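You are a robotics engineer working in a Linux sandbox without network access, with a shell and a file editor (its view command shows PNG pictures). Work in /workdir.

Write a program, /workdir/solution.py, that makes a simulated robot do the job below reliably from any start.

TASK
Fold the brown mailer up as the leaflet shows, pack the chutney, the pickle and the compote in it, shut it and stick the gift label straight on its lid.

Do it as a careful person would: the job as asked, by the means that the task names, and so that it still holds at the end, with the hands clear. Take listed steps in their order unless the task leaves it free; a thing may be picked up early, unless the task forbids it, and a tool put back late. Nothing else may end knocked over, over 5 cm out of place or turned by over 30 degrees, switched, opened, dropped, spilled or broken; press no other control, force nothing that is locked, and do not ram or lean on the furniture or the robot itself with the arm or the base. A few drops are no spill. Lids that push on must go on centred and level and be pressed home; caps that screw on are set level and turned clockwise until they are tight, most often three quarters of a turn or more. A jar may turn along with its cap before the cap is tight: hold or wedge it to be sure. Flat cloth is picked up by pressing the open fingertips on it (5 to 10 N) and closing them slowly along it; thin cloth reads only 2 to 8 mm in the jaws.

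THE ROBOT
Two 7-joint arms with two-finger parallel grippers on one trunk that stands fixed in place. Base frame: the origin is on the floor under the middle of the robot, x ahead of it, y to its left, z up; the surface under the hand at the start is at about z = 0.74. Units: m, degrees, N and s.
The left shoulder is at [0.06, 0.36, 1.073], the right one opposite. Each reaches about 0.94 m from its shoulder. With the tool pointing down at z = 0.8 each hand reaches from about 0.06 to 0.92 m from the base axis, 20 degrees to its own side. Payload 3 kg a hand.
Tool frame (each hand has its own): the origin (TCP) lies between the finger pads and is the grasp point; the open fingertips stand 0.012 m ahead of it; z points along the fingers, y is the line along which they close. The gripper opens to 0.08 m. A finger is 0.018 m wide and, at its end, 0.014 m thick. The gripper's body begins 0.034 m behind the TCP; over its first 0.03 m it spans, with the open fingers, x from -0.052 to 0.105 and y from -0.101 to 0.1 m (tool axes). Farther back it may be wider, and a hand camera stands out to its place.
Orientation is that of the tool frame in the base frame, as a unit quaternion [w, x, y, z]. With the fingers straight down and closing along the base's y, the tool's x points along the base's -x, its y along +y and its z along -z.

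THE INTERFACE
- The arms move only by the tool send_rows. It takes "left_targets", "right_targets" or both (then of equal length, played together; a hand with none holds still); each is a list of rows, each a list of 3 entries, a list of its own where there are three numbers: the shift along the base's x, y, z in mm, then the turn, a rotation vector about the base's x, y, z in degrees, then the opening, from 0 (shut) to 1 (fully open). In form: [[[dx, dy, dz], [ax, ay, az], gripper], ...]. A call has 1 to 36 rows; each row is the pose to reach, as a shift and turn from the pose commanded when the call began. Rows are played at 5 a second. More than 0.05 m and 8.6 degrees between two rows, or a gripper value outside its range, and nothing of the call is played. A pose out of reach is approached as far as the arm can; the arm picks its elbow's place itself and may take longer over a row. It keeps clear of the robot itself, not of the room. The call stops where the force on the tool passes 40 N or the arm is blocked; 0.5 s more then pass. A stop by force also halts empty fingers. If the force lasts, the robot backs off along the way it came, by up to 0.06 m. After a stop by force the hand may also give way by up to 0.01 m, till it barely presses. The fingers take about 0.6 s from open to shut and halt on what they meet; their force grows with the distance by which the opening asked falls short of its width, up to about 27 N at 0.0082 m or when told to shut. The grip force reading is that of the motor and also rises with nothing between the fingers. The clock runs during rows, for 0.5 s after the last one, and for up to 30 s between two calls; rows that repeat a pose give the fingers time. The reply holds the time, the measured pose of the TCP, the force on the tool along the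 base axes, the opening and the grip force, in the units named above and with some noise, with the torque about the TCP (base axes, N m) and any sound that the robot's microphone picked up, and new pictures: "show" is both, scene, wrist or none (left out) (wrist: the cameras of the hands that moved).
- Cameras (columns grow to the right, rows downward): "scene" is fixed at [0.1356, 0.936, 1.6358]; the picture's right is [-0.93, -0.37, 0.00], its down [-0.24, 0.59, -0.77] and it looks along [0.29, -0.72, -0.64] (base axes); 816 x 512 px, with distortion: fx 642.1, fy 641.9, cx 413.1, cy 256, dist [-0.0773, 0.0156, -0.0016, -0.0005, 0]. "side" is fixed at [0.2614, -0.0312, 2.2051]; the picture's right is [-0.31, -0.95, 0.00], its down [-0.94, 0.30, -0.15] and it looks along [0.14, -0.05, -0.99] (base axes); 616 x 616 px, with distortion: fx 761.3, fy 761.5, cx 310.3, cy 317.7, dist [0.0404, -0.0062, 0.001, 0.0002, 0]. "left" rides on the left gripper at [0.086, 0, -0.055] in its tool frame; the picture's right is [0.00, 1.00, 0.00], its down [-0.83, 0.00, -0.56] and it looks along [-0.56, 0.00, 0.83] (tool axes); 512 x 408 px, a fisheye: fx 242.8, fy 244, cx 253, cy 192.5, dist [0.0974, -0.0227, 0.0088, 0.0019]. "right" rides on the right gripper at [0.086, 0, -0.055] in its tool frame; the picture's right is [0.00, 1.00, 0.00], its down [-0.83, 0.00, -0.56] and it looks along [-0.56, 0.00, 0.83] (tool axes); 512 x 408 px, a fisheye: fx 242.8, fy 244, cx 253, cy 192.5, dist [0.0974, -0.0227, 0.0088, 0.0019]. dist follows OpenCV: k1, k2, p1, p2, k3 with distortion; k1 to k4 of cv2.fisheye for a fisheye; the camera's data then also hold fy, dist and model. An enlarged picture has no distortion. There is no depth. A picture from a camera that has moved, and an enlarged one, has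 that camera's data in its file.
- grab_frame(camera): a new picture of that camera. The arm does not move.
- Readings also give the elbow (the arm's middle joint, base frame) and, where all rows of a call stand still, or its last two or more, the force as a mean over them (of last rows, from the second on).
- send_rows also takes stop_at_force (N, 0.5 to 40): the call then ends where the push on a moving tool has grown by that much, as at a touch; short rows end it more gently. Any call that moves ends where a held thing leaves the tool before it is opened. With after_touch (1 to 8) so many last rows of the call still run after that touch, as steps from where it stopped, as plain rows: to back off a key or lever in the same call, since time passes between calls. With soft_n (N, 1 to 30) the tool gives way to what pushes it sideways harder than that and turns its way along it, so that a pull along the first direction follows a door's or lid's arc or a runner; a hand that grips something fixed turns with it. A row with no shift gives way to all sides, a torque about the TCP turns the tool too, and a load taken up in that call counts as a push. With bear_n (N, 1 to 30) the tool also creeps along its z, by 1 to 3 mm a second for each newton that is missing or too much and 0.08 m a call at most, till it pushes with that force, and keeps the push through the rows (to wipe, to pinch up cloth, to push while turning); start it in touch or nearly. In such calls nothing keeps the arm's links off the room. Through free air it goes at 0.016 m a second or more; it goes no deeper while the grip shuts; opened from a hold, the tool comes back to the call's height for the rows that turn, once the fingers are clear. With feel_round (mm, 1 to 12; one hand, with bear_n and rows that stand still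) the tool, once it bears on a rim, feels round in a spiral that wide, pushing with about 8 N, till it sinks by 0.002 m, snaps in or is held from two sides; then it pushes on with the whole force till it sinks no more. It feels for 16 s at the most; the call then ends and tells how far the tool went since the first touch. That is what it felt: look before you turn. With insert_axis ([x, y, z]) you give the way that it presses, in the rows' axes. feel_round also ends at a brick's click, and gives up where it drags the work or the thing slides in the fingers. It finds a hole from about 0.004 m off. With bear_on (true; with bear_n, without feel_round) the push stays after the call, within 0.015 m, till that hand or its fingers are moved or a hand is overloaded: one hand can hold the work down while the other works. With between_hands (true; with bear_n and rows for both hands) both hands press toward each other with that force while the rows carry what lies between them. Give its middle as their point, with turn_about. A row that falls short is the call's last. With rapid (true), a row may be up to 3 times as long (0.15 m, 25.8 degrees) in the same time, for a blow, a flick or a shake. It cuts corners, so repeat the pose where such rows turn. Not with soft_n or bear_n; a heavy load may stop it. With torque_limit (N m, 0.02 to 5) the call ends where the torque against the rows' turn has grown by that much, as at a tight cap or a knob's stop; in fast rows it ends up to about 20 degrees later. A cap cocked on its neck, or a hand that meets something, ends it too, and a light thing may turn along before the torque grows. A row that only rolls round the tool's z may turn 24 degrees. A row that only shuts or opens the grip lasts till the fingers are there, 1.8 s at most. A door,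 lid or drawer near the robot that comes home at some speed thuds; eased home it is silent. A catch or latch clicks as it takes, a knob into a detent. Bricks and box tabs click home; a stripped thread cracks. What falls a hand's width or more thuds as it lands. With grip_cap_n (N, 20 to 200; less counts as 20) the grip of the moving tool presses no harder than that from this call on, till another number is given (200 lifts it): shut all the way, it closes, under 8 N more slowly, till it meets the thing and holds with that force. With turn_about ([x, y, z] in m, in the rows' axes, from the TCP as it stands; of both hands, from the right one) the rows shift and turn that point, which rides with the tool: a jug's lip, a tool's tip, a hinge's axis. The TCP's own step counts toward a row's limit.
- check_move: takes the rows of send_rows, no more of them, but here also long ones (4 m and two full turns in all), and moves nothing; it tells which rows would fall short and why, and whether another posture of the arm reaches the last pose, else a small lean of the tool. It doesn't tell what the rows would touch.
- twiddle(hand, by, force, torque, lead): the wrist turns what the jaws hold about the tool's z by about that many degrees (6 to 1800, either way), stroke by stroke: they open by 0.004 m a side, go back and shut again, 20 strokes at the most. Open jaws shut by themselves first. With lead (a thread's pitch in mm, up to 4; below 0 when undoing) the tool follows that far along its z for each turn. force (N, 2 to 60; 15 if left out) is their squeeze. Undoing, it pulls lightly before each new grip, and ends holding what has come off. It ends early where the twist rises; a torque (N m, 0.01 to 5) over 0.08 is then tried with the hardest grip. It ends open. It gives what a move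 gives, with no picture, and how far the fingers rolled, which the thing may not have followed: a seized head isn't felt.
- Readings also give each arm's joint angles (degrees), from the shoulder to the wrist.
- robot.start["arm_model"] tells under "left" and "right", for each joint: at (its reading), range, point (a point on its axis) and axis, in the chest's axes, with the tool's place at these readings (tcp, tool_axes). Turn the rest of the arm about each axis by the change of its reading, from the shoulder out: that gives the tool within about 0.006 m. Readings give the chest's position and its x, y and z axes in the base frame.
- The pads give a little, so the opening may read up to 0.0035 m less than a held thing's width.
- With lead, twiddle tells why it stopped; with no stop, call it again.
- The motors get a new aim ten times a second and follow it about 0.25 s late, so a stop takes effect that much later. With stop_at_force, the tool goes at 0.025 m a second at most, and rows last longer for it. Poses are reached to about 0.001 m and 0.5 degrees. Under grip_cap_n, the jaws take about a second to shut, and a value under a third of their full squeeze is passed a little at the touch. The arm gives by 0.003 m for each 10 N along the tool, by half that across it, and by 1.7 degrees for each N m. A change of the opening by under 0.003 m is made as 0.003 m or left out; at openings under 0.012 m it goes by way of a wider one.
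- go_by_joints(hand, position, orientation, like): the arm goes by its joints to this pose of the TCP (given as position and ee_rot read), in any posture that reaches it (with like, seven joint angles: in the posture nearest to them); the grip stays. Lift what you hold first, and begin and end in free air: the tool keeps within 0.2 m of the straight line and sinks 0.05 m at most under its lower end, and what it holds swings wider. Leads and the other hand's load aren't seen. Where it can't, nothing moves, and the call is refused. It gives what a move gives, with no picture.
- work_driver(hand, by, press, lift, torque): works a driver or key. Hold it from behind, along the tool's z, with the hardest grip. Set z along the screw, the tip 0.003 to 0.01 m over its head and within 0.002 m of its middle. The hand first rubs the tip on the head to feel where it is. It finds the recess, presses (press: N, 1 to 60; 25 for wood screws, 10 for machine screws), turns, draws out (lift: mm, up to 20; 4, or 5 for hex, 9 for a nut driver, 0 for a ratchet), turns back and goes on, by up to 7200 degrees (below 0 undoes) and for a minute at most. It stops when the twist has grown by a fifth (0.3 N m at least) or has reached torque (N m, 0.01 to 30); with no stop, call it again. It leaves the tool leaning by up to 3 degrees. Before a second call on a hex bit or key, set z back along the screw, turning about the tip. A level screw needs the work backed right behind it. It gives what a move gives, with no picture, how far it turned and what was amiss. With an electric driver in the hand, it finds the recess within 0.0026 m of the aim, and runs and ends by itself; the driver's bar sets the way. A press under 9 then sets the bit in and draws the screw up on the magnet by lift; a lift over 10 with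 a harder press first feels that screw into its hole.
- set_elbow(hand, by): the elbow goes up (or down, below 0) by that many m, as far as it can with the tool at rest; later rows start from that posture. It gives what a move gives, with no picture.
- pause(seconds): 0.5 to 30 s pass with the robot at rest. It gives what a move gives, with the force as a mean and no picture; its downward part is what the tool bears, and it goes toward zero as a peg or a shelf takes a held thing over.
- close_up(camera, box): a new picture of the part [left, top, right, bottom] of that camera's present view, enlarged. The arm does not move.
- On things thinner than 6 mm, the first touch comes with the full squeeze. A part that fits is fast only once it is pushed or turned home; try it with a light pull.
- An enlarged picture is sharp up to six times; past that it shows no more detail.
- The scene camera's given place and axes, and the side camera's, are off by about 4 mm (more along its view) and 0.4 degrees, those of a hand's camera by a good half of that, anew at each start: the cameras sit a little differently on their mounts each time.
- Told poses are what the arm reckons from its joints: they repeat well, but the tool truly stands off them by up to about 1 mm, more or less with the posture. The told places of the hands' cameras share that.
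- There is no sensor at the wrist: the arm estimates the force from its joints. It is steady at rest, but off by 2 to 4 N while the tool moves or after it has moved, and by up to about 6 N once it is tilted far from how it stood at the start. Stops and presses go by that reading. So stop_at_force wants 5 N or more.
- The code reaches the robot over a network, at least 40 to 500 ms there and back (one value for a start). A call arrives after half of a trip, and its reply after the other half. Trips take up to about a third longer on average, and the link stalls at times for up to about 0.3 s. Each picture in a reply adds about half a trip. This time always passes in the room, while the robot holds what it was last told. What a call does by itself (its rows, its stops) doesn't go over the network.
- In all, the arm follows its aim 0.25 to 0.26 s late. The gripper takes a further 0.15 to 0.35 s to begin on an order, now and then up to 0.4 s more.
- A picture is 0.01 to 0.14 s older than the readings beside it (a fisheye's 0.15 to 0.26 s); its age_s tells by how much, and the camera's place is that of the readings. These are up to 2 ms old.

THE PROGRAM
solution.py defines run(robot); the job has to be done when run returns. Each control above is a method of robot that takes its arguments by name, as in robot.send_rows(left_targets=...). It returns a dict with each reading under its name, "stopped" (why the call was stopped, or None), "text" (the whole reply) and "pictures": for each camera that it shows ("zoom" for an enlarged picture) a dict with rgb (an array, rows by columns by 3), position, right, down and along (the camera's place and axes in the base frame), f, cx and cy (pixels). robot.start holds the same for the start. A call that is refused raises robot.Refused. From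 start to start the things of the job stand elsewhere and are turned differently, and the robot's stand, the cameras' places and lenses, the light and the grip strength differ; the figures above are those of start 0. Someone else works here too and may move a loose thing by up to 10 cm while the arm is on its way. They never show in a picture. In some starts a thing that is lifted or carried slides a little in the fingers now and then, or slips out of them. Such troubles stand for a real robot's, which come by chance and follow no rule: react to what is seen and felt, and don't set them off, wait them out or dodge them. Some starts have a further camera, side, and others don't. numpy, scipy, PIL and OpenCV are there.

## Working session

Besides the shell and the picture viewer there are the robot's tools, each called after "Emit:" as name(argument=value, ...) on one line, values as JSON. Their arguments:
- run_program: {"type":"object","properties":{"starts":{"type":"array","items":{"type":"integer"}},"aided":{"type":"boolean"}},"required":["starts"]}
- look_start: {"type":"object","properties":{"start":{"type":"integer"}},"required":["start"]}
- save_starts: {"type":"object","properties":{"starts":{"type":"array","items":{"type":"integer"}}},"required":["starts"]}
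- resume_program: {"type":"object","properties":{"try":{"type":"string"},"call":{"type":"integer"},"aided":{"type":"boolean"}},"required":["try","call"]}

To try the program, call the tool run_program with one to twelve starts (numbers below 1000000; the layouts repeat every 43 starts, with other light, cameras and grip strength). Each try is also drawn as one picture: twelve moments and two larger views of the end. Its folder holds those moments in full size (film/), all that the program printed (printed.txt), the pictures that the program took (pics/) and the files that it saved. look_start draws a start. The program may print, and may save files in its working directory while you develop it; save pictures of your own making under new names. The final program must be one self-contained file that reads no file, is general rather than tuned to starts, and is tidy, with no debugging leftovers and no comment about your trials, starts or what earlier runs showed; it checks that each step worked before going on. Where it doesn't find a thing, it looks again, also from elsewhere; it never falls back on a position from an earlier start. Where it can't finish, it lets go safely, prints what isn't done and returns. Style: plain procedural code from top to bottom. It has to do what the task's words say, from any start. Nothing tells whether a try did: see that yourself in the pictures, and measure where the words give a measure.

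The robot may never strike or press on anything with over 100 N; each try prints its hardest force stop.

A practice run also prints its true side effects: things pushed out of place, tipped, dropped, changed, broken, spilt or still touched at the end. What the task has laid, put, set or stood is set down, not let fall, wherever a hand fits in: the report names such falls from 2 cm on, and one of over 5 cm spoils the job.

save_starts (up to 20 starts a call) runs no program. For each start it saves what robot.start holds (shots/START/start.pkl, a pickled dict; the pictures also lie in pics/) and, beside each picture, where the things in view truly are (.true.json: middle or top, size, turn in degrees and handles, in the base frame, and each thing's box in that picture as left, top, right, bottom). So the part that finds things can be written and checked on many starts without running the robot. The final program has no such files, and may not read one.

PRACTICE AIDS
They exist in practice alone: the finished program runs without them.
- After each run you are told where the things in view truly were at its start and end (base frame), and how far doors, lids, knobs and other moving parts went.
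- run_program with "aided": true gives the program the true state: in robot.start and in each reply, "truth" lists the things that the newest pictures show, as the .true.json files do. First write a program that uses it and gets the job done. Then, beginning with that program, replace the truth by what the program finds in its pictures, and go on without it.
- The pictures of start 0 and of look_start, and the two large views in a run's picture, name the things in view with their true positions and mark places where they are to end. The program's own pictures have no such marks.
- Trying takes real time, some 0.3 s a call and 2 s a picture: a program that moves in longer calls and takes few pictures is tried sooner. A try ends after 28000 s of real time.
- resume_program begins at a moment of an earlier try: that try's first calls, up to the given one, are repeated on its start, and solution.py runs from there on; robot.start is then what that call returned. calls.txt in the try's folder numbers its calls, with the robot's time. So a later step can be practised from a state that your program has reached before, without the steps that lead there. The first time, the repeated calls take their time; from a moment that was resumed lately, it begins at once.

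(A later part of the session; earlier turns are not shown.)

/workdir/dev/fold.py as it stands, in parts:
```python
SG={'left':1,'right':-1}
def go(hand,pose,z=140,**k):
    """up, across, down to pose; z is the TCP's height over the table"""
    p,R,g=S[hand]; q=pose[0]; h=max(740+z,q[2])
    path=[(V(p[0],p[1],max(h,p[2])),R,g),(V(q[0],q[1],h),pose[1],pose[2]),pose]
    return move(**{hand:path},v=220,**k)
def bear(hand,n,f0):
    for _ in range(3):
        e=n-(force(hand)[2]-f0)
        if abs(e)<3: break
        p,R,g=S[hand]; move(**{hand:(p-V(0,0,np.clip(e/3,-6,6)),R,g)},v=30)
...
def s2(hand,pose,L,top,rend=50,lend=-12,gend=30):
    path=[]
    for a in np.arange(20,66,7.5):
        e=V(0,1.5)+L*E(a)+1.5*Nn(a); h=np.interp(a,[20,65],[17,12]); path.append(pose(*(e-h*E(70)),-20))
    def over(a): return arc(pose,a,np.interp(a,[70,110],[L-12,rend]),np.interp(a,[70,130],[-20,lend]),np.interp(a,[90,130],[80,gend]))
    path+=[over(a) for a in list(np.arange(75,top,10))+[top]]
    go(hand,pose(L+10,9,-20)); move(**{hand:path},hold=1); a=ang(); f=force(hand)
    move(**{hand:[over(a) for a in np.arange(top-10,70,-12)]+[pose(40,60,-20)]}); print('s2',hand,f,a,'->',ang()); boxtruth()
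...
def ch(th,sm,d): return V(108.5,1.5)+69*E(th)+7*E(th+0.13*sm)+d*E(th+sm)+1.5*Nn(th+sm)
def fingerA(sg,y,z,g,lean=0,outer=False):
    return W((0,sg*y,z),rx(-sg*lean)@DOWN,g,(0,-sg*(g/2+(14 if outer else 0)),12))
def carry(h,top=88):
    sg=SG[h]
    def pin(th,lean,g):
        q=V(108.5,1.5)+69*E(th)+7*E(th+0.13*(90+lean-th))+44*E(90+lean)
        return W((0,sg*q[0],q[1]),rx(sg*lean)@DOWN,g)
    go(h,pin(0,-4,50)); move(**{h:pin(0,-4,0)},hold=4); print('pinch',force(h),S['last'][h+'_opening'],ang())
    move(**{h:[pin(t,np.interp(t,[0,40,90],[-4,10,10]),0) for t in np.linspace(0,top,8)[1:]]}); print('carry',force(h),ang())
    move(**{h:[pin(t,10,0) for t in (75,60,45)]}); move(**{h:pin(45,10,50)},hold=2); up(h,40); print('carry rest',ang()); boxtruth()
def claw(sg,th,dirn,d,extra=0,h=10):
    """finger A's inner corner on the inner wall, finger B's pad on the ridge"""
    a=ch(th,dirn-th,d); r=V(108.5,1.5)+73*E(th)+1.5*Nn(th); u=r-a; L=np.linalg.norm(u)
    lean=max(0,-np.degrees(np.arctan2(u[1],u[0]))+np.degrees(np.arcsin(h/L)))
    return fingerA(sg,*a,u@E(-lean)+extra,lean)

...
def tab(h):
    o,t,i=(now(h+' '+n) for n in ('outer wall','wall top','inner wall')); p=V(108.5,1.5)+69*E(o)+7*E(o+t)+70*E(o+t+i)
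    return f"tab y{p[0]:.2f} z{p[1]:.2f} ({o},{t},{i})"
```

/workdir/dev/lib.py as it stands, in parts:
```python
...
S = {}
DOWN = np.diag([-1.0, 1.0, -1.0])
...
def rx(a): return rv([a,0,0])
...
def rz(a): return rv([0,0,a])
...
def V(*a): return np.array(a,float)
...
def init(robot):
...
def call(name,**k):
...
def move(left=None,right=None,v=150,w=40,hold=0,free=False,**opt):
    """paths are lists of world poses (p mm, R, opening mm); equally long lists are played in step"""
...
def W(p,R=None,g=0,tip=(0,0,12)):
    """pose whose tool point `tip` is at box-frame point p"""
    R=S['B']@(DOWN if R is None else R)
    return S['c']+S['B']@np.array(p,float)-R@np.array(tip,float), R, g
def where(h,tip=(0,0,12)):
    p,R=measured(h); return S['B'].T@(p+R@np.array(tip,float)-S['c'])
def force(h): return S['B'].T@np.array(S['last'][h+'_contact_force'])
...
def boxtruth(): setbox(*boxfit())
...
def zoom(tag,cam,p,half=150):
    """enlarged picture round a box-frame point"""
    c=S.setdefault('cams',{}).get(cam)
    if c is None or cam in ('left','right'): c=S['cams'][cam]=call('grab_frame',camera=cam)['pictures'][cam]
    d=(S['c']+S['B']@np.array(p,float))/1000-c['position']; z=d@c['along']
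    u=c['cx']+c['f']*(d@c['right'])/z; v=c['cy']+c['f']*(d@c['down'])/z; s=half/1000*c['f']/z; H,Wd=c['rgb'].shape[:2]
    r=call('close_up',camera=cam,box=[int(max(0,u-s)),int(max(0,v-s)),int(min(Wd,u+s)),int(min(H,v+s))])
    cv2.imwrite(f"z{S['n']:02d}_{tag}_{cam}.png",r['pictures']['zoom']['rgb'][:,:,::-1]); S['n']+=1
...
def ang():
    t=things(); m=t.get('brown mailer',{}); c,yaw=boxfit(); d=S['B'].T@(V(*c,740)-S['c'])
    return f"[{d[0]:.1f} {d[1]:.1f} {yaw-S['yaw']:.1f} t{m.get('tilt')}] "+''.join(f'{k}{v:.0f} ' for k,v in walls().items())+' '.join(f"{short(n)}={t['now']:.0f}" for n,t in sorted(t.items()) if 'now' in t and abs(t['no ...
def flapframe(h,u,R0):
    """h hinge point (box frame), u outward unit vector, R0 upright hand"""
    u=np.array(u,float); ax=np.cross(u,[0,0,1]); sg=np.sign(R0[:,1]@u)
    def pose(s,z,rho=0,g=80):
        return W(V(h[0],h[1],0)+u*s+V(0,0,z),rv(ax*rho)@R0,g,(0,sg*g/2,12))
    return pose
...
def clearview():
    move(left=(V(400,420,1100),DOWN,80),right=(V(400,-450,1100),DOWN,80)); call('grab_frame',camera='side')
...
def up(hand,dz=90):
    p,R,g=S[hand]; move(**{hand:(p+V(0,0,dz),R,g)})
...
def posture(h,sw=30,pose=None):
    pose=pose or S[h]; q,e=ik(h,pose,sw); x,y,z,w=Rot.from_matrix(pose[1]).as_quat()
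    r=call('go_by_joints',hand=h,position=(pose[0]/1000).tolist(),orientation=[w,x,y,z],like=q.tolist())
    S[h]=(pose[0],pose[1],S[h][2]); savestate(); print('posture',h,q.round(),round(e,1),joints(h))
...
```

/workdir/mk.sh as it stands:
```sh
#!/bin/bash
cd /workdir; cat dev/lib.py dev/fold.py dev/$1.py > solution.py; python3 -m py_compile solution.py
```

View /workdir/view/m.png

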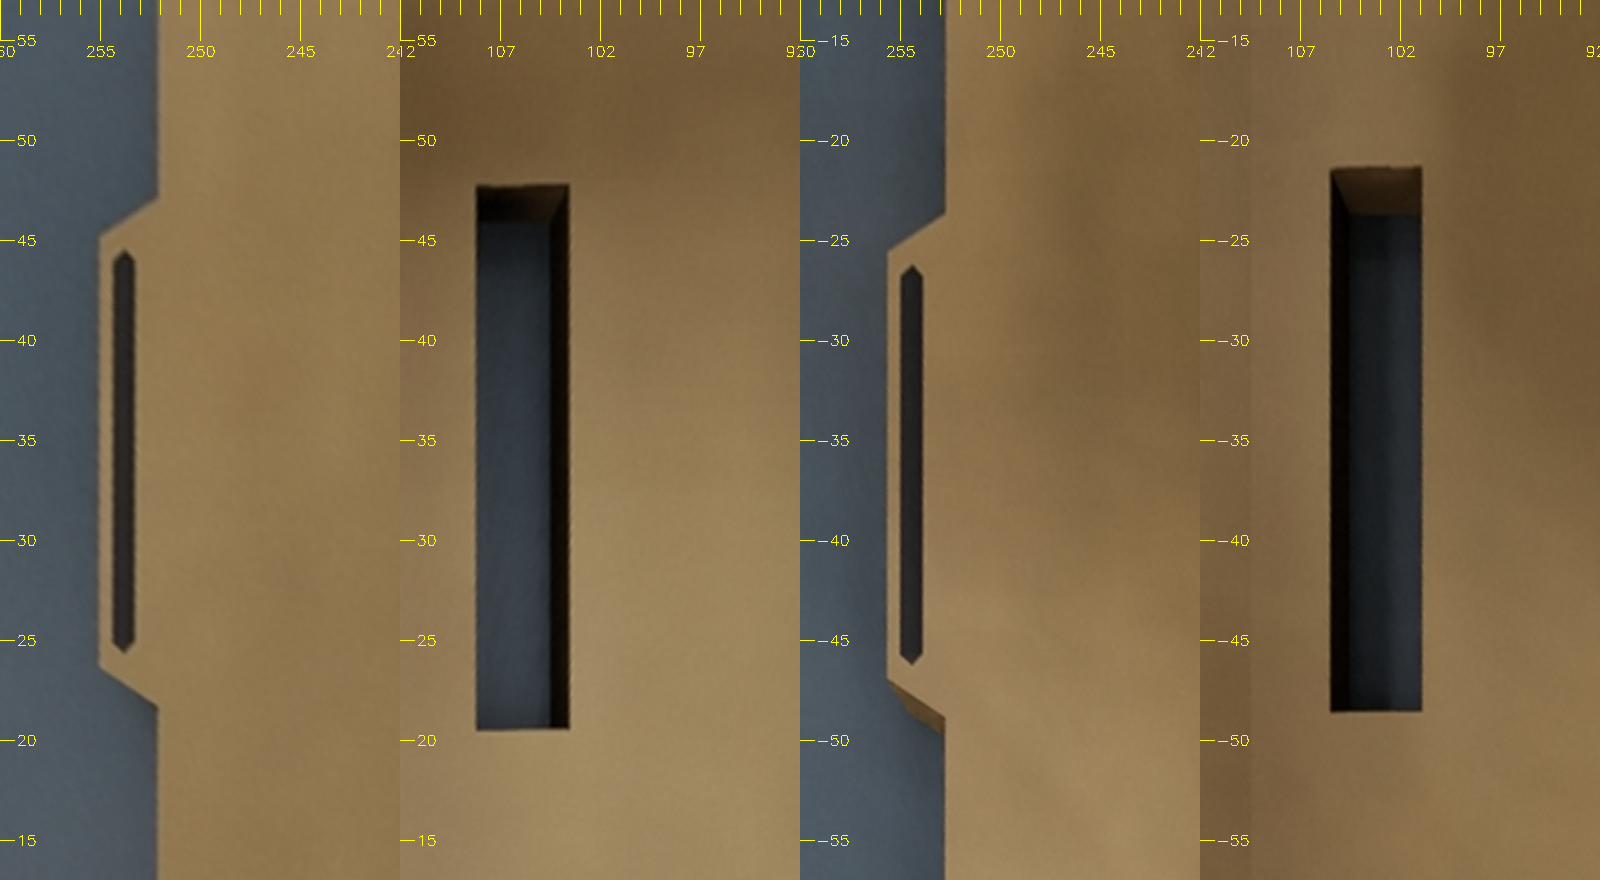

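```bash
cd /workdir; cat > dev/e21.py <<'EOF'
def run(robot):
    init(robot); call('grab_frame',camera='side'); boxtruth(); print(ang(),force('right'))
    h='left'; sg=1
    def rep(t): print(t,force(h),where(h),S['last'][h+'_opening'],S['last'][h+'_grasp_force'],ang()[:32],tab(h))
    for i,(y,z,g) in enumerate(((108,35,22),(120,35,46),(120,23,46),(120,22,20),(119,17,20),(118,15,20),(117,13.5,20),(116,12.5,20),(115,12,17),(115,11,17),(115,6,17))):
        r=move(**{h:W((0,y,z),DOWN,g)},v=40,hold=2); rep((y,z,g))
        if r['stopped']: print(r['text'][:600]); break
    zoom('b','right',(0,100,10),50)
    p,R,_=S[h]; move(**{h:W((0,115,35),DOWN,50)},hold=3); print('open',ang()); up(h); print('end',ang())
EOF
./mk.sh e21
```

```text
(no output)
```

Emit:
resume_program(try="040_start12", call=102, aided=true)

```text
start 12: the program ran to its end; ended at 236 s after 13 calls; force stops 1, the hardest at 40 N; side effects: jam box right front ear is still touched; jam box right back ear is still touched; picture: runs/056_start12/film.png
truly, at the start (base frame, m): brown mailer middle [0.461, -0.05, 0.741], turned -81.0 degrees; chutney middle [0.749, 0.117, 0.762], turned -11.0 degrees; brown mailer inside top [0.465, -0.05, 0.743], turned -81.0 degrees; pickle middle [0.563, 0.342, 0.762], turned -173.0 degrees; compote middle [0.644, 0.242, 0.762], turned -111.0 degrees; gift label middle [0.583, -0.459, 0.815], turned -76.0 degrees; brown mailer left inner wall middle [0.426, 0.165, 0.742], turned to 0.0 degrees (shut 90.0, open 0.0); brown mailer left back ear middle [0.538, 0.099, 0.742], turned to 0.0 degrees (shut 90.0, open 0.0); brown mailer left wall top middle [0.432, 0.128, 0.742], turned to 0.0 degrees (shut 90.0, open 0.0); brown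 mailer left outer wall middle [0.438, 0.091, 0.742], turned to 0.0 degrees (shut 90.0, open 0.0); brown mailer right wall top middle [0.491, -0.229, 0.742], turned to 0.0 degrees (shut 90.0, open 0.0); brown mailer right outer wall middle [0.485, -0.191, 0.742], turned to 0.0 degrees (shut 90.0, open 0.0); brown mailer right inner wall middle [0.497, -0.265, 0.742], turned to 0.0 degrees (shut 90.0, open 0.0); brown mailer left lid wing middle [0.64, 0.104, 0.742], turned to 0.0 degrees (shut 90.0, open 0.0); brown mailer right front ear middle [0.385, -0.2, 0.741], turned to 0.0 degrees (shut 90.0, open 0.0); brown mailer right back ear middle [0.582, -0.167, 0.742], turned to 0.0 degrees (shut 90.0, open 0.0)
truly, at the end (base frame, m): brown mailer middle [0.459, -0.048, 0.741], turned -79.0 degrees; chutney middle [0.749, 0.118, 0.762], turned -11.0 degrees; brown mailer inside top [0.463, -0.047, 0.743], turned -79.0 degrees; pickle middle [0.563, 0.342, 0.762], turned -173.0 degrees; compote middle [0.644, 0.242, 0.762], turned -111.0 degrees; gift label middle [0.583, -0.459, 0.815], turned -76.0 degrees; brown mailer right back ear middle [0.515, -0.145, 0.774], turned to 87.0 degrees (shut 90.0, open 0.0); brown mailer right front ear middle [0.444, -0.161, 0.775], turned to 84.0 degrees (shut 90.0, open 0.0); brown mailer left wall top middle [0.438, 0.055, 0.811], turned to 88.5 degrees (shut 90.0, open 0.0); brown mailer left lid wing middle [0.5, 0.086, 0.877], turned to -1.5 degrees (shut 90.0, open 0.0); brown mailer right outer wall middle [0.487, -0.188, 0.742], turned to 0.6 degrees (shut 90.0, open 0.0); brown mailer right lid wing middle [0.548, -0.155, 0.877], turned to -0.9 degrees (shut 90.0, open 0.0); brown mailer left inner wall middle [0.439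, 0.052, 0.777], turned to 90.9 degrees (shut 90.0, open 0.0); brown mailer left outer wall middle [0.438, 0.059, 0.776], turned to 89.6 degrees (shut 90.0, open 0.0); brown mailer right wall top middle [0.495, -0.225, 0.742], turned to 0.5 degrees (shut 90.0, open 0.0); brown mailer left back ear middle [0.473, 0.062, 0.774], turned to 89.6 degrees (shut 90.0, open 0.0)
truly, parts that move: brown mailer left inner wall turns from 90 (shut) to 0 (open) degrees: 0 at the start, 0 to 132.8 on the way, 90.9 at the end; brown mailer left back ear turns from 90 (shut) to 0 (open) degrees: 0 at the start, 0 to 89.6 on the way, 89.6 at the end; brown mailer left wall top turns from 90 (shut) to 0 (open) degrees: 0 at the start, 0 to 88.5 on the way, 88.5 at the end; brown mailer left outer wall turns from 90 (shut) to 0 (open) degrees: 0 at the start, 0 to 90.5 on the way, 89.6 at the end; brown mailer right wall top turns from 90 (shut) to 0 (open) degrees: 0 at the start, 0 to 0.5 on the way, 0.5 at the end; brown mailer right outer wall turns from 90 (shut) to 0 (open) degrees: 0 at the start, 0 to 0.6 on the way, 0.6 at the end; brown mailer right inner wall turns from 90 (shut) to 0 (open) degrees: 0 at the start, 0 to 0 on the way, 0 at the end; brown mailer left lid wing turns from 90 (shut) to 0 (open) degrees: 0 at the start, -2.6 to 0 on the way, -1.5 at the end
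resume match 0.48989794855659907
[0.0 0.0 0.0 t0] B91 F91 L90 liw=132 llw=-3 low=90 lwt=33 rbe=93 [ 1.7  1.3 18.8]
(108, 35, 22) [ 0.4 -5.9 -1.3] [  0.2 105.5  34.6] 0.0228 3.4 [-0.2 1.8 0.1 t0] B91 F90 L90 li tab y87.05 z8.27 (90.5,34.7,130.9)
(120, 35, 46) [-0.4 -7.1 -0.9] [  0.1 117.6  35.4] 0.0471 3.7 [-0.6 3.2 -0.1 t0] B91 F90 L90 l tab y84.55 z9.36 (90.5,30.3,132.8)
(120, 23, 46) [-2.5 -2.3 16.7] [  0.6 117.5  29.9] 0.0462 1.1 [-0.6 3.2 -0.1 t0] B91 F91 L90 l tab y86.52 z8.37 (90.4,35.4,129.8)
(120, 22, 20) [-2.9 -8.6 14.7] [  0.5 115.1  28.5] 0.0225 7.0 [-0.6 3.2 -0.1 t0] B91 F91 L90 l tab y101.43 z4.33 (90.5,56.3,122.7)
(119, 17, 20) [-2.9 -3.7 25.5] [  0.7 114.8  27.4] 0.0213 4.3 [-0.6 3.2 -0.1 t0] B91 F90 L90 l tab y101.88 z3.10 (90.0,68.2,111.7)
(118, 15, 20) [-6.3 -0.1 32.7] [  0.8 114.6  27.2] 0.021 2.6 [-0.6 3.2 -0.1 t0] B91 F90 L90 l tab y101.93 z2.93 (90.0,69.7,110.3)
(117, 13.5, 20) [-5.7  2.8 35.8] [  0.9 114.4  27.1] 0.021 2.0 [-0.6 3.2 -0.1 t0] B91 F90 L90 l tab y101.91 z2.85 (90.0,70.4,109.6)
  SOUND heard: click, click
  STOP stopped in row 2 (left hand): the force on the tool passed its limit at 40 N (the readings
(116, 12.5, 20) [0.2 0.7 2.9] [  1.2 113.8  25.4] 0.0201 0.0 [-0.5 3.4 -0.1 t0] B91 F90 L90 l tab y100.76 z0.74 (89.6,88.5,90.9)
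time_s: 233.1
left_position: [0.439, 0.06, 0.7774]
left_ee_rot: [0.004, -0.098, 0.995, -0.009]
left_contact_force: [0.1, 0.7, 2.9]
left_torque: [-0.17, -0.07, 0.02]
left_opening: 0.0201
left_grasp_force: 0.0
left_joint angles: [77.1, 29.9, -32.4, 136.5, 45.0, 22.6, 17.1]
left_elbow: [0.152, 0.1569, 1.312]
right_position: [0.4861, -0.154, 0.8157]
right_ee_rot: [-0.484, 0.49, 0.6, 0.407]
right_contact_force: [0.7, -0.5, 3.9]
right_torque: [-0.03, 0.02, -0.11]
right_opening: 0.0471
right_grasp_force: 0.0
right_joint angles: [-27.4, 39.7, 29.7, 129.7, 66.7, 65.6, 19.8]
right_elbow: [0.3069, -0.441
open [-0.4 4.2 -0.1 t0] B91 F90 L90 liw=91 low=90 lwt=88 rbe=87 rfe=84
end [-0.4 4.2 -0.1 t0] B91 F90 L90 liw=91 low=90 lwt=88 rbe=87 rfe=84
```

```bash
cd /workdir
cat >> dev/fold.py <<'EOF'
def latch(h):
    sg=SG[h]
    def rep(t): print(t,force(h),where(h),S['last'][h+'_opening'],S['last'][h+'_grasp_force'],ang()[:32],tab(h))
    def at(y,z,g): return W((0,sg*y,z),DOWN,g)
    move(**{h:[at(118,34,60),at(118,23,60)]},v=60); rep('palm')
    move(**{h:at(118,22,18)},hold=3); rep('shut')
    move(**{h:[at(117,17,18),at(116,15,18)]},v=30); rep('press')
    r=move(**{h:at(115,8,18)},v=60,hold=1); rep('home')
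    p,R,_=S[h]; move(**{h:(p+V(0,0,5),R,44)},hold=2); up(h,80); print('latched',ang())
    return 'click' in r['text']
def roll(h):
    sg=SG[h]
    s2(h,flapframe((0,sg*184.5),(0,sg,0),DOWN),66,150,lend=-25,gend=80)
    carry(h)
    go(h,fingerA(sg,195,100,66,40))
    move(**{h:[fingerA(sg,*ch(44,d-44,50),66,40) for d in (100,115,130,146)]+[claw(sg,48,148,48)]*2}); print('claw',force(h),ang())
    move(**{h:[claw(sg,t,d,48) for t,d in ((65,158),(80,170),(88,185))]}); print(force(h),ang())
    move(**{h:[claw(sg,90,dirn,d) for dirn,d in ((205,46),(225,46),(243,50))]},v=60); print(force(h),ang())
    return latch(h)
def ridgehold(h,lean=25):
    sg=SG[h]; R=rx(-sg*lean)@rz(-90*sg)@DOWN; tip=(9*np.sign(-R[2,0]),0,12)
    go(h,W((0,sg*109,84),R,80,tip),z=170); f0=force(h)[2]; move(**{h:W((0,sg*107,64),R,80,tip)},v=30); bear(h,25,f0); print('hold',force(h),ang()); boxtruth()
EOF
cat > dev/e23.py <<'EOF'
def run(robot):
    init(robot); call('grab_frame',camera='side'); boxtruth(); print(ang(),force('right'))
    print(roll('left'))
    p,R,g=S['right']; move(right=(p+V(0,0,15),R,60)); move(right=(p+S['B']@V(0,-70,70),R,60)); print('free',ang())
    posture('right',30,W((0,-230,170),DOWN,80)); call('grab_frame',camera='side'); boxtruth()
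    ridgehold('left'); call('grab_frame',camera='side'); print(ang())
    print(roll('right'))
    up('left'); clearview(); print(ang()); zoom('a','scene',(0,0,80),200)
EOF
./mk.sh e23
```

```text
(no output)
```

Emit:
resume_program(try="039_start12", call=86, aided=true)

```text
start 12: the program ran to its end; ended at 287 s after 53 calls; force stops 9, the hardest at 56 N; side effects: none; picture: runs/057_start12/film.png
truly, at the start (base frame, m): brown mailer middle [0.461, -0.05, 0.741], turned -81.0 degrees; chutney middle [0.749, 0.117, 0.762], turned -11.0 degrees; brown mailer inside top [0.465, -0.05, 0.743], turned -81.0 degrees; pickle middle [0.563, 0.342, 0.762], turned -173.0 degrees; compote middle [0.644, 0.242, 0.762], turned -111.0 degrees; gift label middle [0.583, -0.459, 0.815], turned -76.0 degrees; brown mailer left inner wall middle [0.426, 0.165, 0.742], turned to 0.0 degrees (shut 90.0, open 0.0); brown mailer left back ear middle [0.538, 0.099, 0.742], turned to 0.0 degrees (shut 90.0, open 0.0); brown mailer left wall top middle [0.432, 0.128, 0.742], turned to 0.0 degrees (shut 90.0, open 0.0); brown mailer left outer wall middle [0.438, 0.091, 0.742], turned to 0.0 degrees (shut 90.0, open 0.0); brown mailer right wall top middle [0.491, -0.229, 0.742], turned to 0.0 degrees (shut 90.0, open 0.0); brown mailer right outer wall middle [0.485, -0.191, 0.742], turned to 0.0 degrees (shut 90.0, open 0.0); brown mailer right inner wall middle [0.497, -0.265, 0.742], turned to 0.0 degrees (shut 90.0, open 0.0); brown mailer left lid wing middle [0.64, 0.104, 0.742], turned to 0.0 degrees (shut 90.0, open 0.0); brown mailer right front ear middle [0.385, -0.2, 0.741], turned to 0.0 degrees (shut 90.0, open 0.0); brown mailer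 right back ear middle [0.582, -0.167, 0.742], turned to 0.0 degrees (shut 90.0, open 0.0)
truly, at the end (base frame, m): brown mailer middle [0.467, -0.069, 0.742], turned -80.0 degrees; chutney middle [0.749, 0.118, 0.762], turned -11.0 degrees; brown mailer inside top [0.471, -0.068, 0.743], turned -80.0 degrees; pickle middle [0.563, 0.342, 0.762], turned -173.0 degrees; compote middle [0.644, 0.242, 0.762], turned -111.0 degrees; gift label middle [0.583, -0.459, 0.815], turned -76.0 degrees; label feeder middle [0.608, -0.453, 0.777], turned -76.0 degrees; brown mailer right inner wall middle [0.487, -0.181, 0.838], turned to 61.1 degrees (shut 90.0, open 0.0); brown mailer right wall top middle [0.491, -0.202, 0.809], turned to 1.6 degrees (shut 90.0, open 0.0); brown mailer right front ear middle [0.415, -0.184, 0.786], turned to 91.1 degrees (shut 90.0, open 0.0); brown mailer right outer wall middle [0.489, -0.188, 0.774], turned to 68.2 degrees (shut 90.0, open 0.0)
truly, parts that move: brown mailer left inner wall turns from 90 (shut) to 0 (open) degrees: 0 at the start, 0 to 141.1 on the way, 74.2 at the end; brown mailer left back ear turns from 90 (shut) to 0 (open) degrees: 0 at the start, 0 to 104.6 on the way, 89.4 at the end; brown mailer left wall top turns from 90 (shut) to 0 (open) degrees: 0 at the start, -2.8 to 62.9 on the way, 34 at the end; brown mailer left outer wall turns from 90 (shut) to 0 (open) degrees: 0 at the start, 0 to 90.4 on the way, 45.6 at the end; brown mailer right wall top turns from 90 (shut) to 0 (open) degrees: 0 at the start, -2.6 to 10.6 on the way, 1.6 at the end; brown mailer right outer wall turns from 90 (shut) to 0 (open) degrees: 0 at the start, 0 to 125 on the way, 68.2 at the end; brown mailer right inner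 wall turns from 90 (shut) to 0 (open) degrees: 0 at the start, 0 to 140.6 on the way, 61.1 at the end; brown mailer left lid wing turns from 90 (shut) to 0 (open) degrees: 0 at the start, -4.4 to 1.2 on the way, -1.4 at the end
atched [-0.0 9.2 -0.5 t0] B87 F88 L87 liw=78 low=51 lwt=36 rbe=82 rfe=82
False
free [-0.5 9.1 -0.6 t0] B44 F52 liw=72 low=48 lwt=33 rbe=80 rfe=81 riw=27
posture right [ 97. -30. -89. 143. -43.  47.  30.] 0.0 q[ 97 -27 -89 143 -40  45  28] sw27
  STOP stopped in row 4 (left hand): the force on the tool passed its limit at 51 N (the readings
hold [-3.6 -0.7 31.1] [-0.6 -0.2 0.0 t0] B44 F52 L44 BACK=44 FRONT=52 lbe=94 liw=73 low=52 lwt=32 riw=27
[0.0 0.0 0.0 t0] B44 F52 L44 BACK=44 FRONT=52 lbe=94 liw=74 low=52 lwt=32 riw=27
s2 right [ 0.2 -1.1  1. ] [-0.1 -0.1 0.1 t0] B44 F53 lbe=96 liw=74 low=51 lwt=33 rbe=80 rfe=81 riw=141 row=2 rwt=11 -> [0.2 -0.2 -0.1 t0] B44 F54 lbe=97 liw=74 low=51 lwt=34 rbe=80 rfe=81 riw=72
pinch [ 0.7  1.8 -0.4] 0.003 [-0.0 0.0 -0.0 t0] B45 F54 lbe=98 lfe=93 liw=74 low=50 lwt=34 rbe=80 rfe=81 riw=82 rwt=2
carry [-1.3 -0.4  0.1] [-0.3 0.4 0.2 t0] B45 F54 lbe=99 lfe=94 liw=74 low=51 lwt=35 rbe=87 rfe=88 riw=17 row=87 rwt=-3
carry rest [0.0 0.3 -0.0 t0] B45 F55 lbe=100 lfe=95 liw=74 low=50 lwt=36 rbe=87 rfe=88 riw=55 row=40
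claw [-0.2  0.6  0.6] [0.0 0.0 0.0 t0] B45 F55 lbe=102 lfe=96 liw=74 low=50 lwt=36 rbe=87 rfe=88 riw=93 row=50 rwt=5
[-2.   4.4 10.2] [0.0 0.0 0.0 t0] B49 F58 lbe=105 lfe=98 liw=75 low=49 lwt=37 rbe=121 rfe=112 riw=84 row=93 rwt=4
  STOP stopped in row 5 (right hand): the force on the tool passed its limit at 44 N (the reading
[ 1.2 -1.2  2.9] [1.9 -11.6 0.5 t0] B58 F61 lbe=95 liw=78 low=45 lwt=36 rbe=141 rfe=144 riw=82 row=108
  STOP stopped in row 4 (right hand): the force on the tool passed its limit at 49 N (the reading
palm [ 1.3 -0.3  4.2] [  4.8 -90.8  68.7] 0.0531 0.0 [2.8 -19.2 0.2 t0] B57 F57 liw=7 tab y17.15 z63.97 (106.5,4.5,77.4)
  STOP stopped in row 2 (right hand): the force on the tool passed its limit at 45 N (the reading
shut [ 0.3 -1.3  3.7] [  5.7 -90.2  66.3] 0.0186 3.3 [2.8 -17.5 0.5 t0] B56 F51 lfe=9 tab y14.79 z42.82 (112.8,3.2,88.1)
  STOP stopped in row 8 (right hand): the force on the tool passed its limit at 53 N (the reading
press [-0.7  0.3  5.8] [  5.4 -99.6  52.4] 0.0183 4.0 [2.7 -34.4 0.5 t0] B36 F38 liw=7 tab y27.77 z4.08 (125.0,2.6,110.6)
  STOP stopped in row 3 (right hand): the force on the tool passed its limit at 54 N (the reading
home [-0.6  1.2  5.3] [   6.3 -100.1   51.5] 0.0198 8.7 [3.7 -34.3 0.5 t0] B35 F37 liw=7 tab y28.34 z4.75 (124.4,1.3,112.3)
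latched [4.2 -26.6 -0.6 t0] B35 F41 liw=74 low=46 lwt=34 riw=61 row=68 rwt=2
False
[4.1 -26.5 -0.6 t0] F41 riw=61 row=68 rwt=2
```

```bash
cd /workdir; head -20 runs/057_start12/printed.txt
```

```text
resume match 0.2828427124746482
[0.0 0.0 0.0 t0] B92 F91 L91 lfe=88 rbe=93 [ 1.3  0.3 18.5]
s2 left [-0.6  2.1  0.6] [0.1 -0.0 0.1 t0] B92 F91 L91 lfe=88 liw=141 low=2 lwt=11 rbe=93 -> [0.0 0.0 -0.0 t0] B92 F91 L91 lfe=88 liw=72 rbe=93
pinch [ 0.1  0.2 -0.1] 0.003 [-0.2 0.0 0.0 t0] B92 F91 L91 lfe=88 liw=83 lwt=2 rbe=93
carry [1.  4.5 0.7] [-0.2 -0.0 0.2 t0] B92 F91 L91 liw=17 llw=-4 low=87 lwt=-3 rbe=94
carry rest [-0.1 -0.0 0.2 t0] B92 F91 L91 BACK=92 liw=55 rbe=93 riw=27
claw [-0.2  0.2 -0.8] [-0.2 0.1 -0.0 t0] B92 F91 L91 liw=94 low=50 lwt=5 rbe=93
[0.2 3.5 1. ] [-0.2 0.1 -0.0 t0] B92 F91 L91 liw=93 llw=-3 low=88 lwt=3 rbe=94
[-0.8 -1.4  2.8] [-0.0 -1.0 -0.0 t0] B91 F91 L90 liw=140 low=90 lwt=11 rbe=94
  STOP stopped in row 3 (left hand): the force on the tool passed its limit at 40 N (the readings
palm [ 0.6 -1.6  1.6] [  0.3 115.8  30.9] 0.0606 0.9 [-0.5 2.9 0.0 t0] B91 F91 L90 li tab y75.19 z14.51 (90.4,14.6,138.7)
shut [-2.7 -6.8 18.5] [  0.8 113.8  29.1] 0.0192 2.5 [-0.8 7.3 -0.1 t0] B91 F90 L90 l tab y95.31 z5.51 (90.4,48.4,125.1)
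  STOP stopped in row 2 (left hand): the force on the tool passed its limit at 40 N (the readings
press [-2.4  0.6  5.9] [  0.9 113.3  28.4] 0.0186 0.6 [-0.7 7.8 -0.1 t0] B90 F89 L89 l tab y93.91 z4.54 (89.9,60.1,112.9)
  STOP stopped in row 3 (left hand): the force on the tool passed its limit at 56 N (the readings
home [-2.1  0.2  7.2] [  0.9 110.6  28.3] 0.0186 0.0 [-0.1 8.5 -0.4 t0] B88 F88 L87 l tab y88.81 z5.10 (89.7,62.9,106.0)
latched [-0.0 9.2 -0.5 t0] B87 F88 L87 liw=78 low=51 lwt=36 rbe=82 rfe=82
False
free [-0.5 9.1 -0.6 t0] B44 F52 liw=72 low=48 lwt=33 rbe=80 rfe=81 riw=27
posture right [ 97. -30. -89. 143. -43.  47.  30.] 0.0 q[ 97 -27 -89 143 -40  45  28] sw27
```

```bash
cd /workdir; python3 - <<'EOF'
s=open('dev/fold.py').read()
a=s.index('def latch(h):'); b=s.index('def roll(h):')
s=s[:a]+'''def latch(h):
    sg=SG[h]
    def rep(t): print(t,force(h),where(h),S['last'][h+'_opening'],S['last'][h+'_grasp_force'],ang()[:32],tab(h))
    def at(y,z,g): return W((0,sg*y,z),DOWN,g)
    move(**{h:[at(100,34,20),at(103,34,14),at(105,34,0)]},v=40,hold=3); rep('sq'); yc=sg*(where(h)[1]+force(h)[1]/4)
    move(**{h:at(yc,34,54)},hold=2); f0=force(h)[2]
    move(**{h:[at(yc+12,31,54),at(yc+13,24,54)]},v=25); rep('palm')
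    move(**{h:at(yc+13,22,18)},hold=4); rep('shut')
    r=move(**{h:[at(yc+12,17,18),at(yc+11,15.5,18)]},v=20); rep('press')
    if not r['stopped']: r=move(**{h:at(yc+10,8,18)},v=60,hold=1); rep('home')
    p,R,_=S[h]; move(**{h:(p+V(0,0,5),R,44)},hold=2); up(h,80); print('latched',ang())
    return 'click' in r['text']
'''+s[b:]
open('dev/fold.py','w').write(s)
EOF
cat > dev/e23.py <<'EOF'
def run(robot):
    init(robot); call('grab_frame',camera='side'); boxtruth(); print(ang(),force('right'))
    if not roll('left'): return
    p,R,g=S['right']; move(right=(p+V(0,0,15),R,60)); move(right=(p+S['B']@V(0,-70,70),R,60)); print('free',ang())
    posture('right',30,W((0,-230,170),DOWN,80)); call('grab_frame',camera='side'); boxtruth()
    ridgehold('left'); call('grab_frame',camera='side'); print(ang())
    if not roll('right'): return
    up('left'); clearview(); print(ang()); zoom('a','scene',(0,0,80),200)
EOF
./mk.sh e23
```

```text
(no output)
```

Emit:
resume_program(try="039_start12", call=86, aided=true)

```text
start 12: the program ran to its end; ended at 288 s after 53 calls; force stops 4, the hardest at 49 N; side effects: none; picture: runs/058_start12/film.png
truly, at the start (base frame, m): brown mailer middle [0.461, -0.05, 0.741], turned -81.0 degrees; chutney middle [0.749, 0.117, 0.762], turned -11.0 degrees; brown mailer inside top [0.465, -0.05, 0.743], turned -81.0 degrees; pickle middle [0.563, 0.342, 0.762], turned -173.0 degrees; compote middle [0.644, 0.242, 0.762], turned -111.0 degrees; gift label middle [0.583, -0.459, 0.815], turned -76.0 degrees; brown mailer left inner wall middle [0.426, 0.165, 0.742], turned to 0.0 degrees (shut 90.0, open 0.0); brown mailer left back ear middle [0.538, 0.099, 0.742], turned to 0.0 degrees (shut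 90.0, open 0.0); brown mailer left wall top middle [0.432, 0.128, 0.742], turned to 0.0 degrees (shut 90.0, open 0.0); brown mailer left outer wall middle [0.438, 0.091, 0.742], turned to 0.0 degrees (shut 90.0, open 0.0); brown mailer right wall top middle [0.491, -0.229, 0.742], turned to 0.0 degrees (shut 90.0, open 0.0); brown mailer right outer wall middle [0.485, -0.191, 0.742], turned to 0.0 degrees (shut 90.0, open 0.0); brown mailer right inner wall middle [0.497, -0.265, 0.742], turned to 0.0 degrees (shut 90.0, open 0.0); brown mailer left lid wing middle [0.64, 0.104, 0.742], turned to 0.0 degrees (shut 90.0, open 0.0); brown mailer right front ear middle [0.385, -0.2, 0.741], turned to 0.0 degrees (shut 90.0, open 0.0); brown mailer right back ear middle [0.582, -0.167, 0.742], turned to 0.0 degrees (shut 90.0, open 0.0)
truly, at the end (base frame, m): brown mailer middle [0.461, -0.054, 0.741], turned -80.0 degrees; chutney middle [0.749, 0.118, 0.762], turned -11.0 degrees; brown mailer inside top [0.465, -0.054, 0.743], turned -80.0 degrees; pickle middle [0.563, 0.342, 0.762], turned -173.0 degrees; compote middle [0.644, 0.242, 0.762], turned -111.0 degrees; gift label middle [0.583, -0.459, 0.815], turned -76.0 degrees; brown mailer right inner wall middle [0.482, -0.173, 0.814], turned to 73.4 degrees (shut 90.0, open 0.0); brown mailer left lid wing middle [0.509, 0.079, 0.876], turned to -0.7 degrees (shut 90.0, open 0.0); brown mailer right lid wing middle [0.551, -0.164, 0.877], turned to -0.8 degrees (shut 90.0, open 0.0); brown mailer left wall top middle [0.444, 0.049, 0.811], turned to 89.4 degrees (shut 90.0, open 0.0); brown mailer right wall top middle [0.487, -0.204, 0.798], turned to 34.9 degrees (shut 90.0, open 0.0); brown mailer right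 back ear middle [0.516, -0.152, 0.775], turned to 89.3 degrees (shut 90.0, open 0.0); brown mailer right front ear middle [0.443, -0.164, 0.775], turned to 89.0 degrees (shut 90.0, open 0.0); brown mailer right outer wall middle [0.483, -0.183, 0.768], turned to 50.7 degrees (shut 90.0, open 0.0); brown mailer left outer wall middle [0.443, 0.053, 0.776], turned to 89.6 degrees (shut 90.0, open 0.0); brown mailer left inner wall middle [0.444, 0.046, 0.777], turned to 90.0 degrees (shut 90.0, open 0.0)
truly, parts that move: brown mailer left inner wall turns from 90 (shut) to 0 (open) degrees: 0 at the start, 0 to 141.1 on the way, 90 at the end; brown mailer left back ear turns from 90 (shut) to 0 (open) degrees: 0 at the start, 0 to 90.3 on the way, 89.6 at the end; brown mailer left wall top turns from 90 (shut) to 0 (open) degrees: 0 at the start, -2.7 to 89.4 on the way, 89.4 at the end; brown mailer left outer wall turns from 90 (shut) to 0 (open) degrees: 0 at the start, 0 to 90.5 on the way, 89.6 at the end; brown mailer right wall top turns from 90 (shut) to 0 (open) degrees: 0 at the start, -2.6 to 69.7 on the way, 34.9 at the end; brown mailer right outer wall turns from 90 (shut) to 0 (open) degrees: 0 at the start, 0 to 90.5 on the way, 50.7 at the end; brown mailer right inner wall turns from 90 (shut) to 0 (open) degrees: 0 at the start, 0 to 141.3 on the way, 73.4 at the end; brown mailer left lid wing turns from 90 (shut) to 0 (open) degrees: 0 at the start, -4.3 to 1.2 on the way, -0.7 at the end
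1 F91 L90 l tab y100.85 z4.39 (90.5,55.8,122.7)
press [-7.1 -0.7 29.1] [  0.1 111.   27.4] 0.0183 0.4 [-0.6 1.7 -0.1 t0] B91 F91 L90 l tab y101.23 z3.00 (90.0,69.1,110.3)
  SOUND heard: click, click
  STOP stopped in row 2 (left hand): the force on the tool passed its limit at 47 N (the readings
home [-0.7  1.5  0. ] [  0.3 111.5  26. ] 0.018 0.0 [-0.3 2.6 0.1 t0] B91 F91 L90 li tab y100.76 z0.63 (89.6,89.4,90.0)
latched [-0.4 2.6 -0.1 t0] B91 F91 L90 liw=90 low=90 lwt=89 rfe=86
free [1.0 3.7 0.7 t0] B91 F90 L89 liw=90 low=90 lwt=89 riw=27
posture right [ 97. -30. -89. 143. -43.  47.  30.] 0.0 q[ 96 -27 -88 143 -40  45  28] sw28
  STOP stopped in row 16 (left hand): the force on the tool passed its limit at 40 N (the reading
  STOP stopped in row 5 (left hand): the force on the tool passed its limit at 49 N (the readings
hold [-1.5  3.  22. ] [1.0 0.3 -1.1 t0] B89 F90 L89 BACK=89 liw=90 llw=-2 low=90 lwt=89
[0.0 0.0 0.0 t0] B89 F90 L89 BACK=89 liw=90 llw=-2 low=90 lwt=89
s2 right [ 0.1 -1.1  1.2] [-1.8 1.0 -1.1 t0] B89 F90 L89 liw=90 low=90 lwt=89 rfe=86 riw=141 row=2 rwt=11 -> [-1.8 1.0 -1.1 t1] B89 F90 L89 liw=90 low=90 lwt=89 rfe=86 riw=72
pinch [-0.4 -0.7  0.9] 0.0027 [-0.3 0.1 -0.3 t1] B89 F90 L89 liw=90 low=90 lwt=89 rfe=86 riw=83 rwt=2
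carry [-0.4 -2.7  1.9] [-0.3 0.1 -0.3 t1] B88 F90 L89 liw=90 low=90 lwt=89 riw=16 row=87 rwt=-3
carry rest [0.1 -0.3 0.1 t1] B88 F90 L89 liw=90 low=90 lwt=89 riw=54
claw [-0.  -0.7  0.6] [-0.1 -0.1 -0.1 t1] B89 F90 L89 liw=90 low=90 lwt=89 riw=95 row=51 rwt=5
[-1.1 -0.6  1.3] [-1.1 0.1 -0.7 t1] B89 F90 L89 liw=90 low=90 lwt=89 riw=94 row=89 rwt=5
[-1.   0.9  5.5] [-0.5 2.0 -0.9 t0] B88 F90 L89 liw=90 low=90 lwt=89 riw=140 row=90 rwt=12
sq [2.4 2.8 0.4] [   0.  -102.    33.9] 0.0111 21.4 [-0.6 1.0 -0.9 t0] B88 F90 L89 l tab y96.72 z5.45 (90.5,47.4,127.2)
palm [-1.   3.9 17.1] [   0.3 -110.9   30.4] 0.0543 1.4 [0.9 0.1 -0.1 t0] B88 F90 L89 li tab y77.72 z11.64 (89.2,38.5,119.2)
shut [-0.4 10.1 19.4] [   0.4 -107.8   29.1] 0.0186 1.3 [0.9 0.1 -0.1 t0] B88 F90 L89 li tab y99.34 z4.38 (90.3,56.6,120.7)
press [-4.1  4.4 35.1] [   0.6 -107.3   27.8] 0.0183 0.1 [0.9 0.1 -0.1 t0] B88 F90 L89 li tab y98.76 z3.03 (89.8,69.7,107.7)
  STOP stopped in row 2 (right hand): the force on the tool passed its limit at 46 N (the reading
home [-0.4 -1.1  7. ] [   1.7 -108.5   29.1] 0.0189 1.5 [1.5 -8.1 0.4 t0] B88 F90 L89 li tab y87.63 z5.89 (89.5,59.0,108.7)
latched [-0.1 -7.5 0.2 t0] B88 F90 L89 liw=90 low=90 lwt=89 riw=73 row=51 rwt=35
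```

```bash
cd /workdir; python3 - <<'EOF'
s=open('dev/fold.py').read()
s=s.replace("""    move(**{h:at(yc,34,54)},hold=2); f0=force(h)[2]
    move(**{h:[at(yc+12,31,54),at(yc+13,24,54)]},v=25); rep('palm')
    move(**{h:at(yc+13,22,18)},hold=4); rep('shut')
    r=move(**{h:[at(yc+12,17,18),at(yc+11,15.5,18)]},v=20); rep('press')
    if not r['stopped']: r=move(**{h:at(yc+10,8,18)},v=60,hold=1); rep('home')
""","""    move(**{h:at(yc,34,60)},hold=2); f0=force(h)[2]
    move(**{h:[at(yc+17,33,60),at(yc+17,24,60)]},v=25); rep('palm')
    for g in (24,20,16,12):
        move(**{h:at(yc+17,22,g)},hold=3); rep('shut')
        if S['last'][h+'_grasp_force']>6: break
    r=move(**{h:at(yc+16,17,g)},v=20); rep('press')
    if not r['stopped']: r=move(**{h:at(yc+15,8,g)},v=60,hold=1); rep('home')
""")
a=s.index('def ridgehold')
s=s[:a]+'''def ridgehold(h,lean=20):
    sg=SG[h]; R=rx(-sg*lean)@DOWN; tip=(0,sg*14,12)
    go(h,W((0,sg*115,80),R,0,tip),z=150); f0=force(h)[2]; move(**{h:W((0,sg*113,63),R,0,tip)},v=25); bear(h,27,f0); print('hold',force(h),where(h,tip),ang()); boxtruth()
'''
open('dev/fold.py','w').write(s)
EOF
./mk.sh e23
```

```text
(no output)
```

Emit:
resume_program(try="039_start12", call=86, aided=true)

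```text
start 12: the program ran to its end; ended at 290 s after 55 calls; force stops 3, the hardest at 47 N; side effects: none; picture: runs/059_start12/film.png
truly, at the start (base frame, m): brown mailer middle [0.461, -0.05, 0.741], turned -81.0 degrees; chutney middle [0.749, 0.117, 0.762], turned -11.0 degrees; brown mailer inside top [0.465, -0.05, 0.743], turned -81.0 degrees; pickle middle [0.563, 0.342, 0.762], turned -173.0 degrees; compote middle [0.644, 0.242, 0.762], turned -111.0 degrees; gift label middle [0.583, -0.459, 0.815], turned -76.0 degrees; brown mailer left inner wall middle [0.426, 0.165, 0.742], turned to 0.0 degrees (shut 90.0, open 0.0); brown mailer left back ear middle [0.538, 0.099, 0.742], turned to 0.0 degrees (shut 90.0, open 0.0); brown mailer left wall top middle [0.432, 0.128, 0.742], turned to 0.0 degrees (shut 90.0, open 0.0); brown mailer left outer wall middle [0.438, 0.091, 0.742], turned to 0.0 degrees (shut 90.0, open 0.0); brown mailer right wall top middle [0.491, -0.229, 0.742], turned to 0.0 degrees (shut 90.0, open 0.0); brown mailer right outer wall middle [0.485, -0.191, 0.742], turned to 0.0 degrees (shut 90.0, open 0.0); brown mailer right inner wall middle [0.497, -0.265, 0.742], turned to 0.0 degrees (shut 90.0, open 0.0); brown mailer left lid wing middle [0.64, 0.104, 0.742], turned to 0.0 degrees (shut 90.0, open 0.0); brown mailer right front ear middle [0.385, -0.2, 0.741], turned to 0.0 degrees (shut 90.0, open 0.0); brown mailer right back ear middle [0.582, -0.167, 0.742], turned to 0.0 degrees (shut 90.0, open 0.0)
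truly, at the end (base frame, m): brown mailer middle [0.464, -0.058, 0.741], turned -77.0 degrees; chutney middle [0.749, 0.118, 0.762], turned -11.0 degrees; brown mailer inside top [0.468, -0.057, 0.743], turned -77.0 degrees; pickle middle [0.563, 0.342, 0.762], turned -173.0 degrees; compote middle [0.644, 0.242, 0.762], turned -111.0 degrees; gift label middle [0.583, -0.459, 0.815], turned -76.0 degrees; brown mailer left wall top middle [0.44, 0.044, 0.811], turned to 87.4 degrees (shut 90.0, open 0.0); brown mailer left outer wall middle [0.44, 0.047, 0.776], turned to 89.6 degrees (shut 90.0, open 0.0); brown mailer left inner wall middle [0.441, 0.04, 0.777], turned to 92.0 degrees (shut 90.0, open 0.0); brown mailer right inner wall middle [0.492, -0.174, 0.811], turned to 74.3 degrees (shut 90.0, open 0.0); brown mailer left back ear middle [0.476, 0.052, 0.775], turned to 89.6 degrees (shut 90.0, open 0.0); brown mailer left front ear middle [0.405, 0.036, 0.775], turned to 89.6 degrees (shut 90.0, open 0.0); brown mailer right lid wing middle [0.559, -0.162, 0.877], turned to -0.8 degrees (shut 90.0, open 0.0); brown mailer right wall top middle [0.499, -0.206, 0.799], turned to 39.9 degrees (shut 90.0, open 0.0); brown mailer left lid wing middle [0.503, 0.077, 0.877], turned to -1.4 degrees (shut 90.0, open 0.0); brown mailer right front ear middle [0.453, -0.169, 0.775], turned to 88.8 degrees (shut 90.0, open 0.0)
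truly, parts that move: brown mailer left inner wall turns from 90 (shut) to 0 (open) degrees: 0 at the start, 0 to 140.6 on the way, 92 at the end; brown mailer left back ear turns from 90 (shut) to 0 (open) degrees: 0 at the start, 0 to 90.3 on the way, 89.6 at the end; brown mailer left wall top turns from 90 (shut) to 0 (open) degrees: 0 at the start, -2.7 to 87.4 on the way, 87.4 at the end; brown mailer left outer wall turns from 90 (shut) to 0 (open) degrees: 0 at the start, 0 to 90.5 on the way, 89.6 at the end; brown mailer right wall top turns from 90 (shut) to 0 (open) degrees: 0 at the start, -2.6 to 72 on the way, 39.9 at the end; brown mailer right outer wall turns from 90 (shut) to 0 (open) degrees: 0 at the start, 0 to 90.5 on the way, 87.7 at the end; brown mailer right inner wall turns from 90 (shut) to 0 (open) degrees: 0 at the start, 0 to 140.5 on the way, 74.3 at the end; brown mailer left lid wing turns from 90 (shut) to 0 (open) degrees: 0 at the start, -4.4 to 1.2 on the way, -1.4 at the end
mit at 47 N (the readings
home [-0.4  0.6  1.2] [  1.5 113.1  26.6] 0.0354 0.1 [0.7 2.0 -0.4 t0] B91 F91 L90 li tab y100.77 z0.88 (89.6,87.4,92.0)
latched [0.8 2.0 -0.3 t0] B91 F91 L90 liw=92 low=90 lwt=87 rfe=86
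free [1.9 3.9 0.5 t0] B91 F90 L89 liw=92 low=90 lwt=87 riw=27
posture right [ 97. -30. -89. 143. -43.  47.  29.] 0.0 q[ 97 -27 -89 143 -40  45  28] sw28
hold [-4.9  3.8 28. ] [ -0.6 113.6  68.2] [0.0 0.0 0.0 t0] B90 F90 L89 BACK=90 FRONT=90 liw=92 low=90 lwt=87
[0.0 0.0 0.0 t0] B90 F90 L89 BACK=90 FRONT=90 liw=92 low=90 lwt=87
s2 right [ 0.5 -0.9  0.7] [0.0 -0.0 0.0 t0] B90 F90 liw=92 low=90 lwt=87 rfe=86 riw=140 row=2 rwt=11 -> [-0.1 -0.1 -0.1 t0] B90 F90 L89 liw=92 low=90 lwt=87 rfe=86 riw=71
pinch [-0.4 -0.7 -0.2] 0.0027 [0.0 0.0 0.0 t0] B90 F90 L89 liw=92 low=90 lwt=87 rfe=86 riw=83 rwt=3
carry [-1.7 -1.1 -2. ] [0.1 0.1 0.1 t0] B90 F89 L89 liw=92 low=90 lwt=87 riw=15 row=88 rwt=-3
carry rest [0.3 -0.3 -0.1 t0] B90 F89 L89 liw=92 low=90 lwt=87 riw=54 row=40
claw [-0.1  0.2  1.5] [0.0 0.0 0.0 t0] B90 F89 liw=92 low=90 lwt=87 riw=94 row=50 rwt=5
[-0.3 -1.   1.5] [0.0 0.0 0.0 t0] B90 F89 liw=92 low=90 lwt=87 riw=92 row=88 rwt=5
[-0.3 -1.4  4.6] [0.0 0.0 0.0 t0] B90 F89 liw=92 low=90 lwt=87 riw=140 row=90 rwt=10
sq [-1.2 -0.4  1. ] [  -0.  -104.6   33.2] 0.0126 25.0 [-0.3 -1.6 -0.0 t0] B90 F89 liw= tab y93.99 z6.22 (90.5,42.5,129.5)
palm [-3.8  0.4 16.2] [   0.3 -120.8   30.1] 0.06 0.8 [-0.0 -1.7 -0.0 t0] B90 F89 liw= tab y84.32 z8.51 (90.0,41.6,122.2)
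  STOP stopped in row 4 (left hand): the force on the tool passed its limit at 40 N (the readings
shut [-1.3  0.9  4.7] [   1.  -117.5   29.9] 0.0243 0.8 [-0.8 -16.5 0.8 t0] B90 F89 liw= tab y84.10 z7.98 (89.5,49.0,115.1)
shut [-0.6  5.8 20.3] [   1.2 -119.5   28. ] 0.0204 0.4 [-0.6 -17.3 0.6 t2] B90 F90 liw= tab y87.90 z4.65 (89.2,69.7,98.7)
shut [-1.4  2.5 19.1] [   1.2 -120.9   27.8] 0.0162 4.1 [-0.7 -17.6 0.6 t2] B90 F90 liw= tab y92.74 z3.46 (89.4,71.7,100.8)
shut [-1.1  0.5 21.4] [   1.1 -121.4   27.8] 0.0147 10.2 [-0.4 -17.6 0.6 t1] B90 F90 liw= tab y94.30 z3.21 (89.5,71.9,101.9)
press [-5.1 -1.9 34.6] [   1.2 -121.    27.7] 0.0147 10.9 [-0.4 -17.6 0.6 t1] B90 F90 liw= tab y94.30 z3.20 (89.5,72.0,101.8)
  STOP stopped in row 2 (right hand): the force on the tool passed its limit at 46 N (the reading
home [-0.  -1.1  4.6] [   1.4 -121.4   28.2] 0.012 2.0 [1.1 -17.3 0.2 t0] B89 F89 liw=9 tab y98.17 z3.38 (90.1,66.5,110.3)
latched [0.6 -10.4 0.9 t0] B89 F89 L89 liw=92 low=90 lwt=87 riw=74 rwt=40
```

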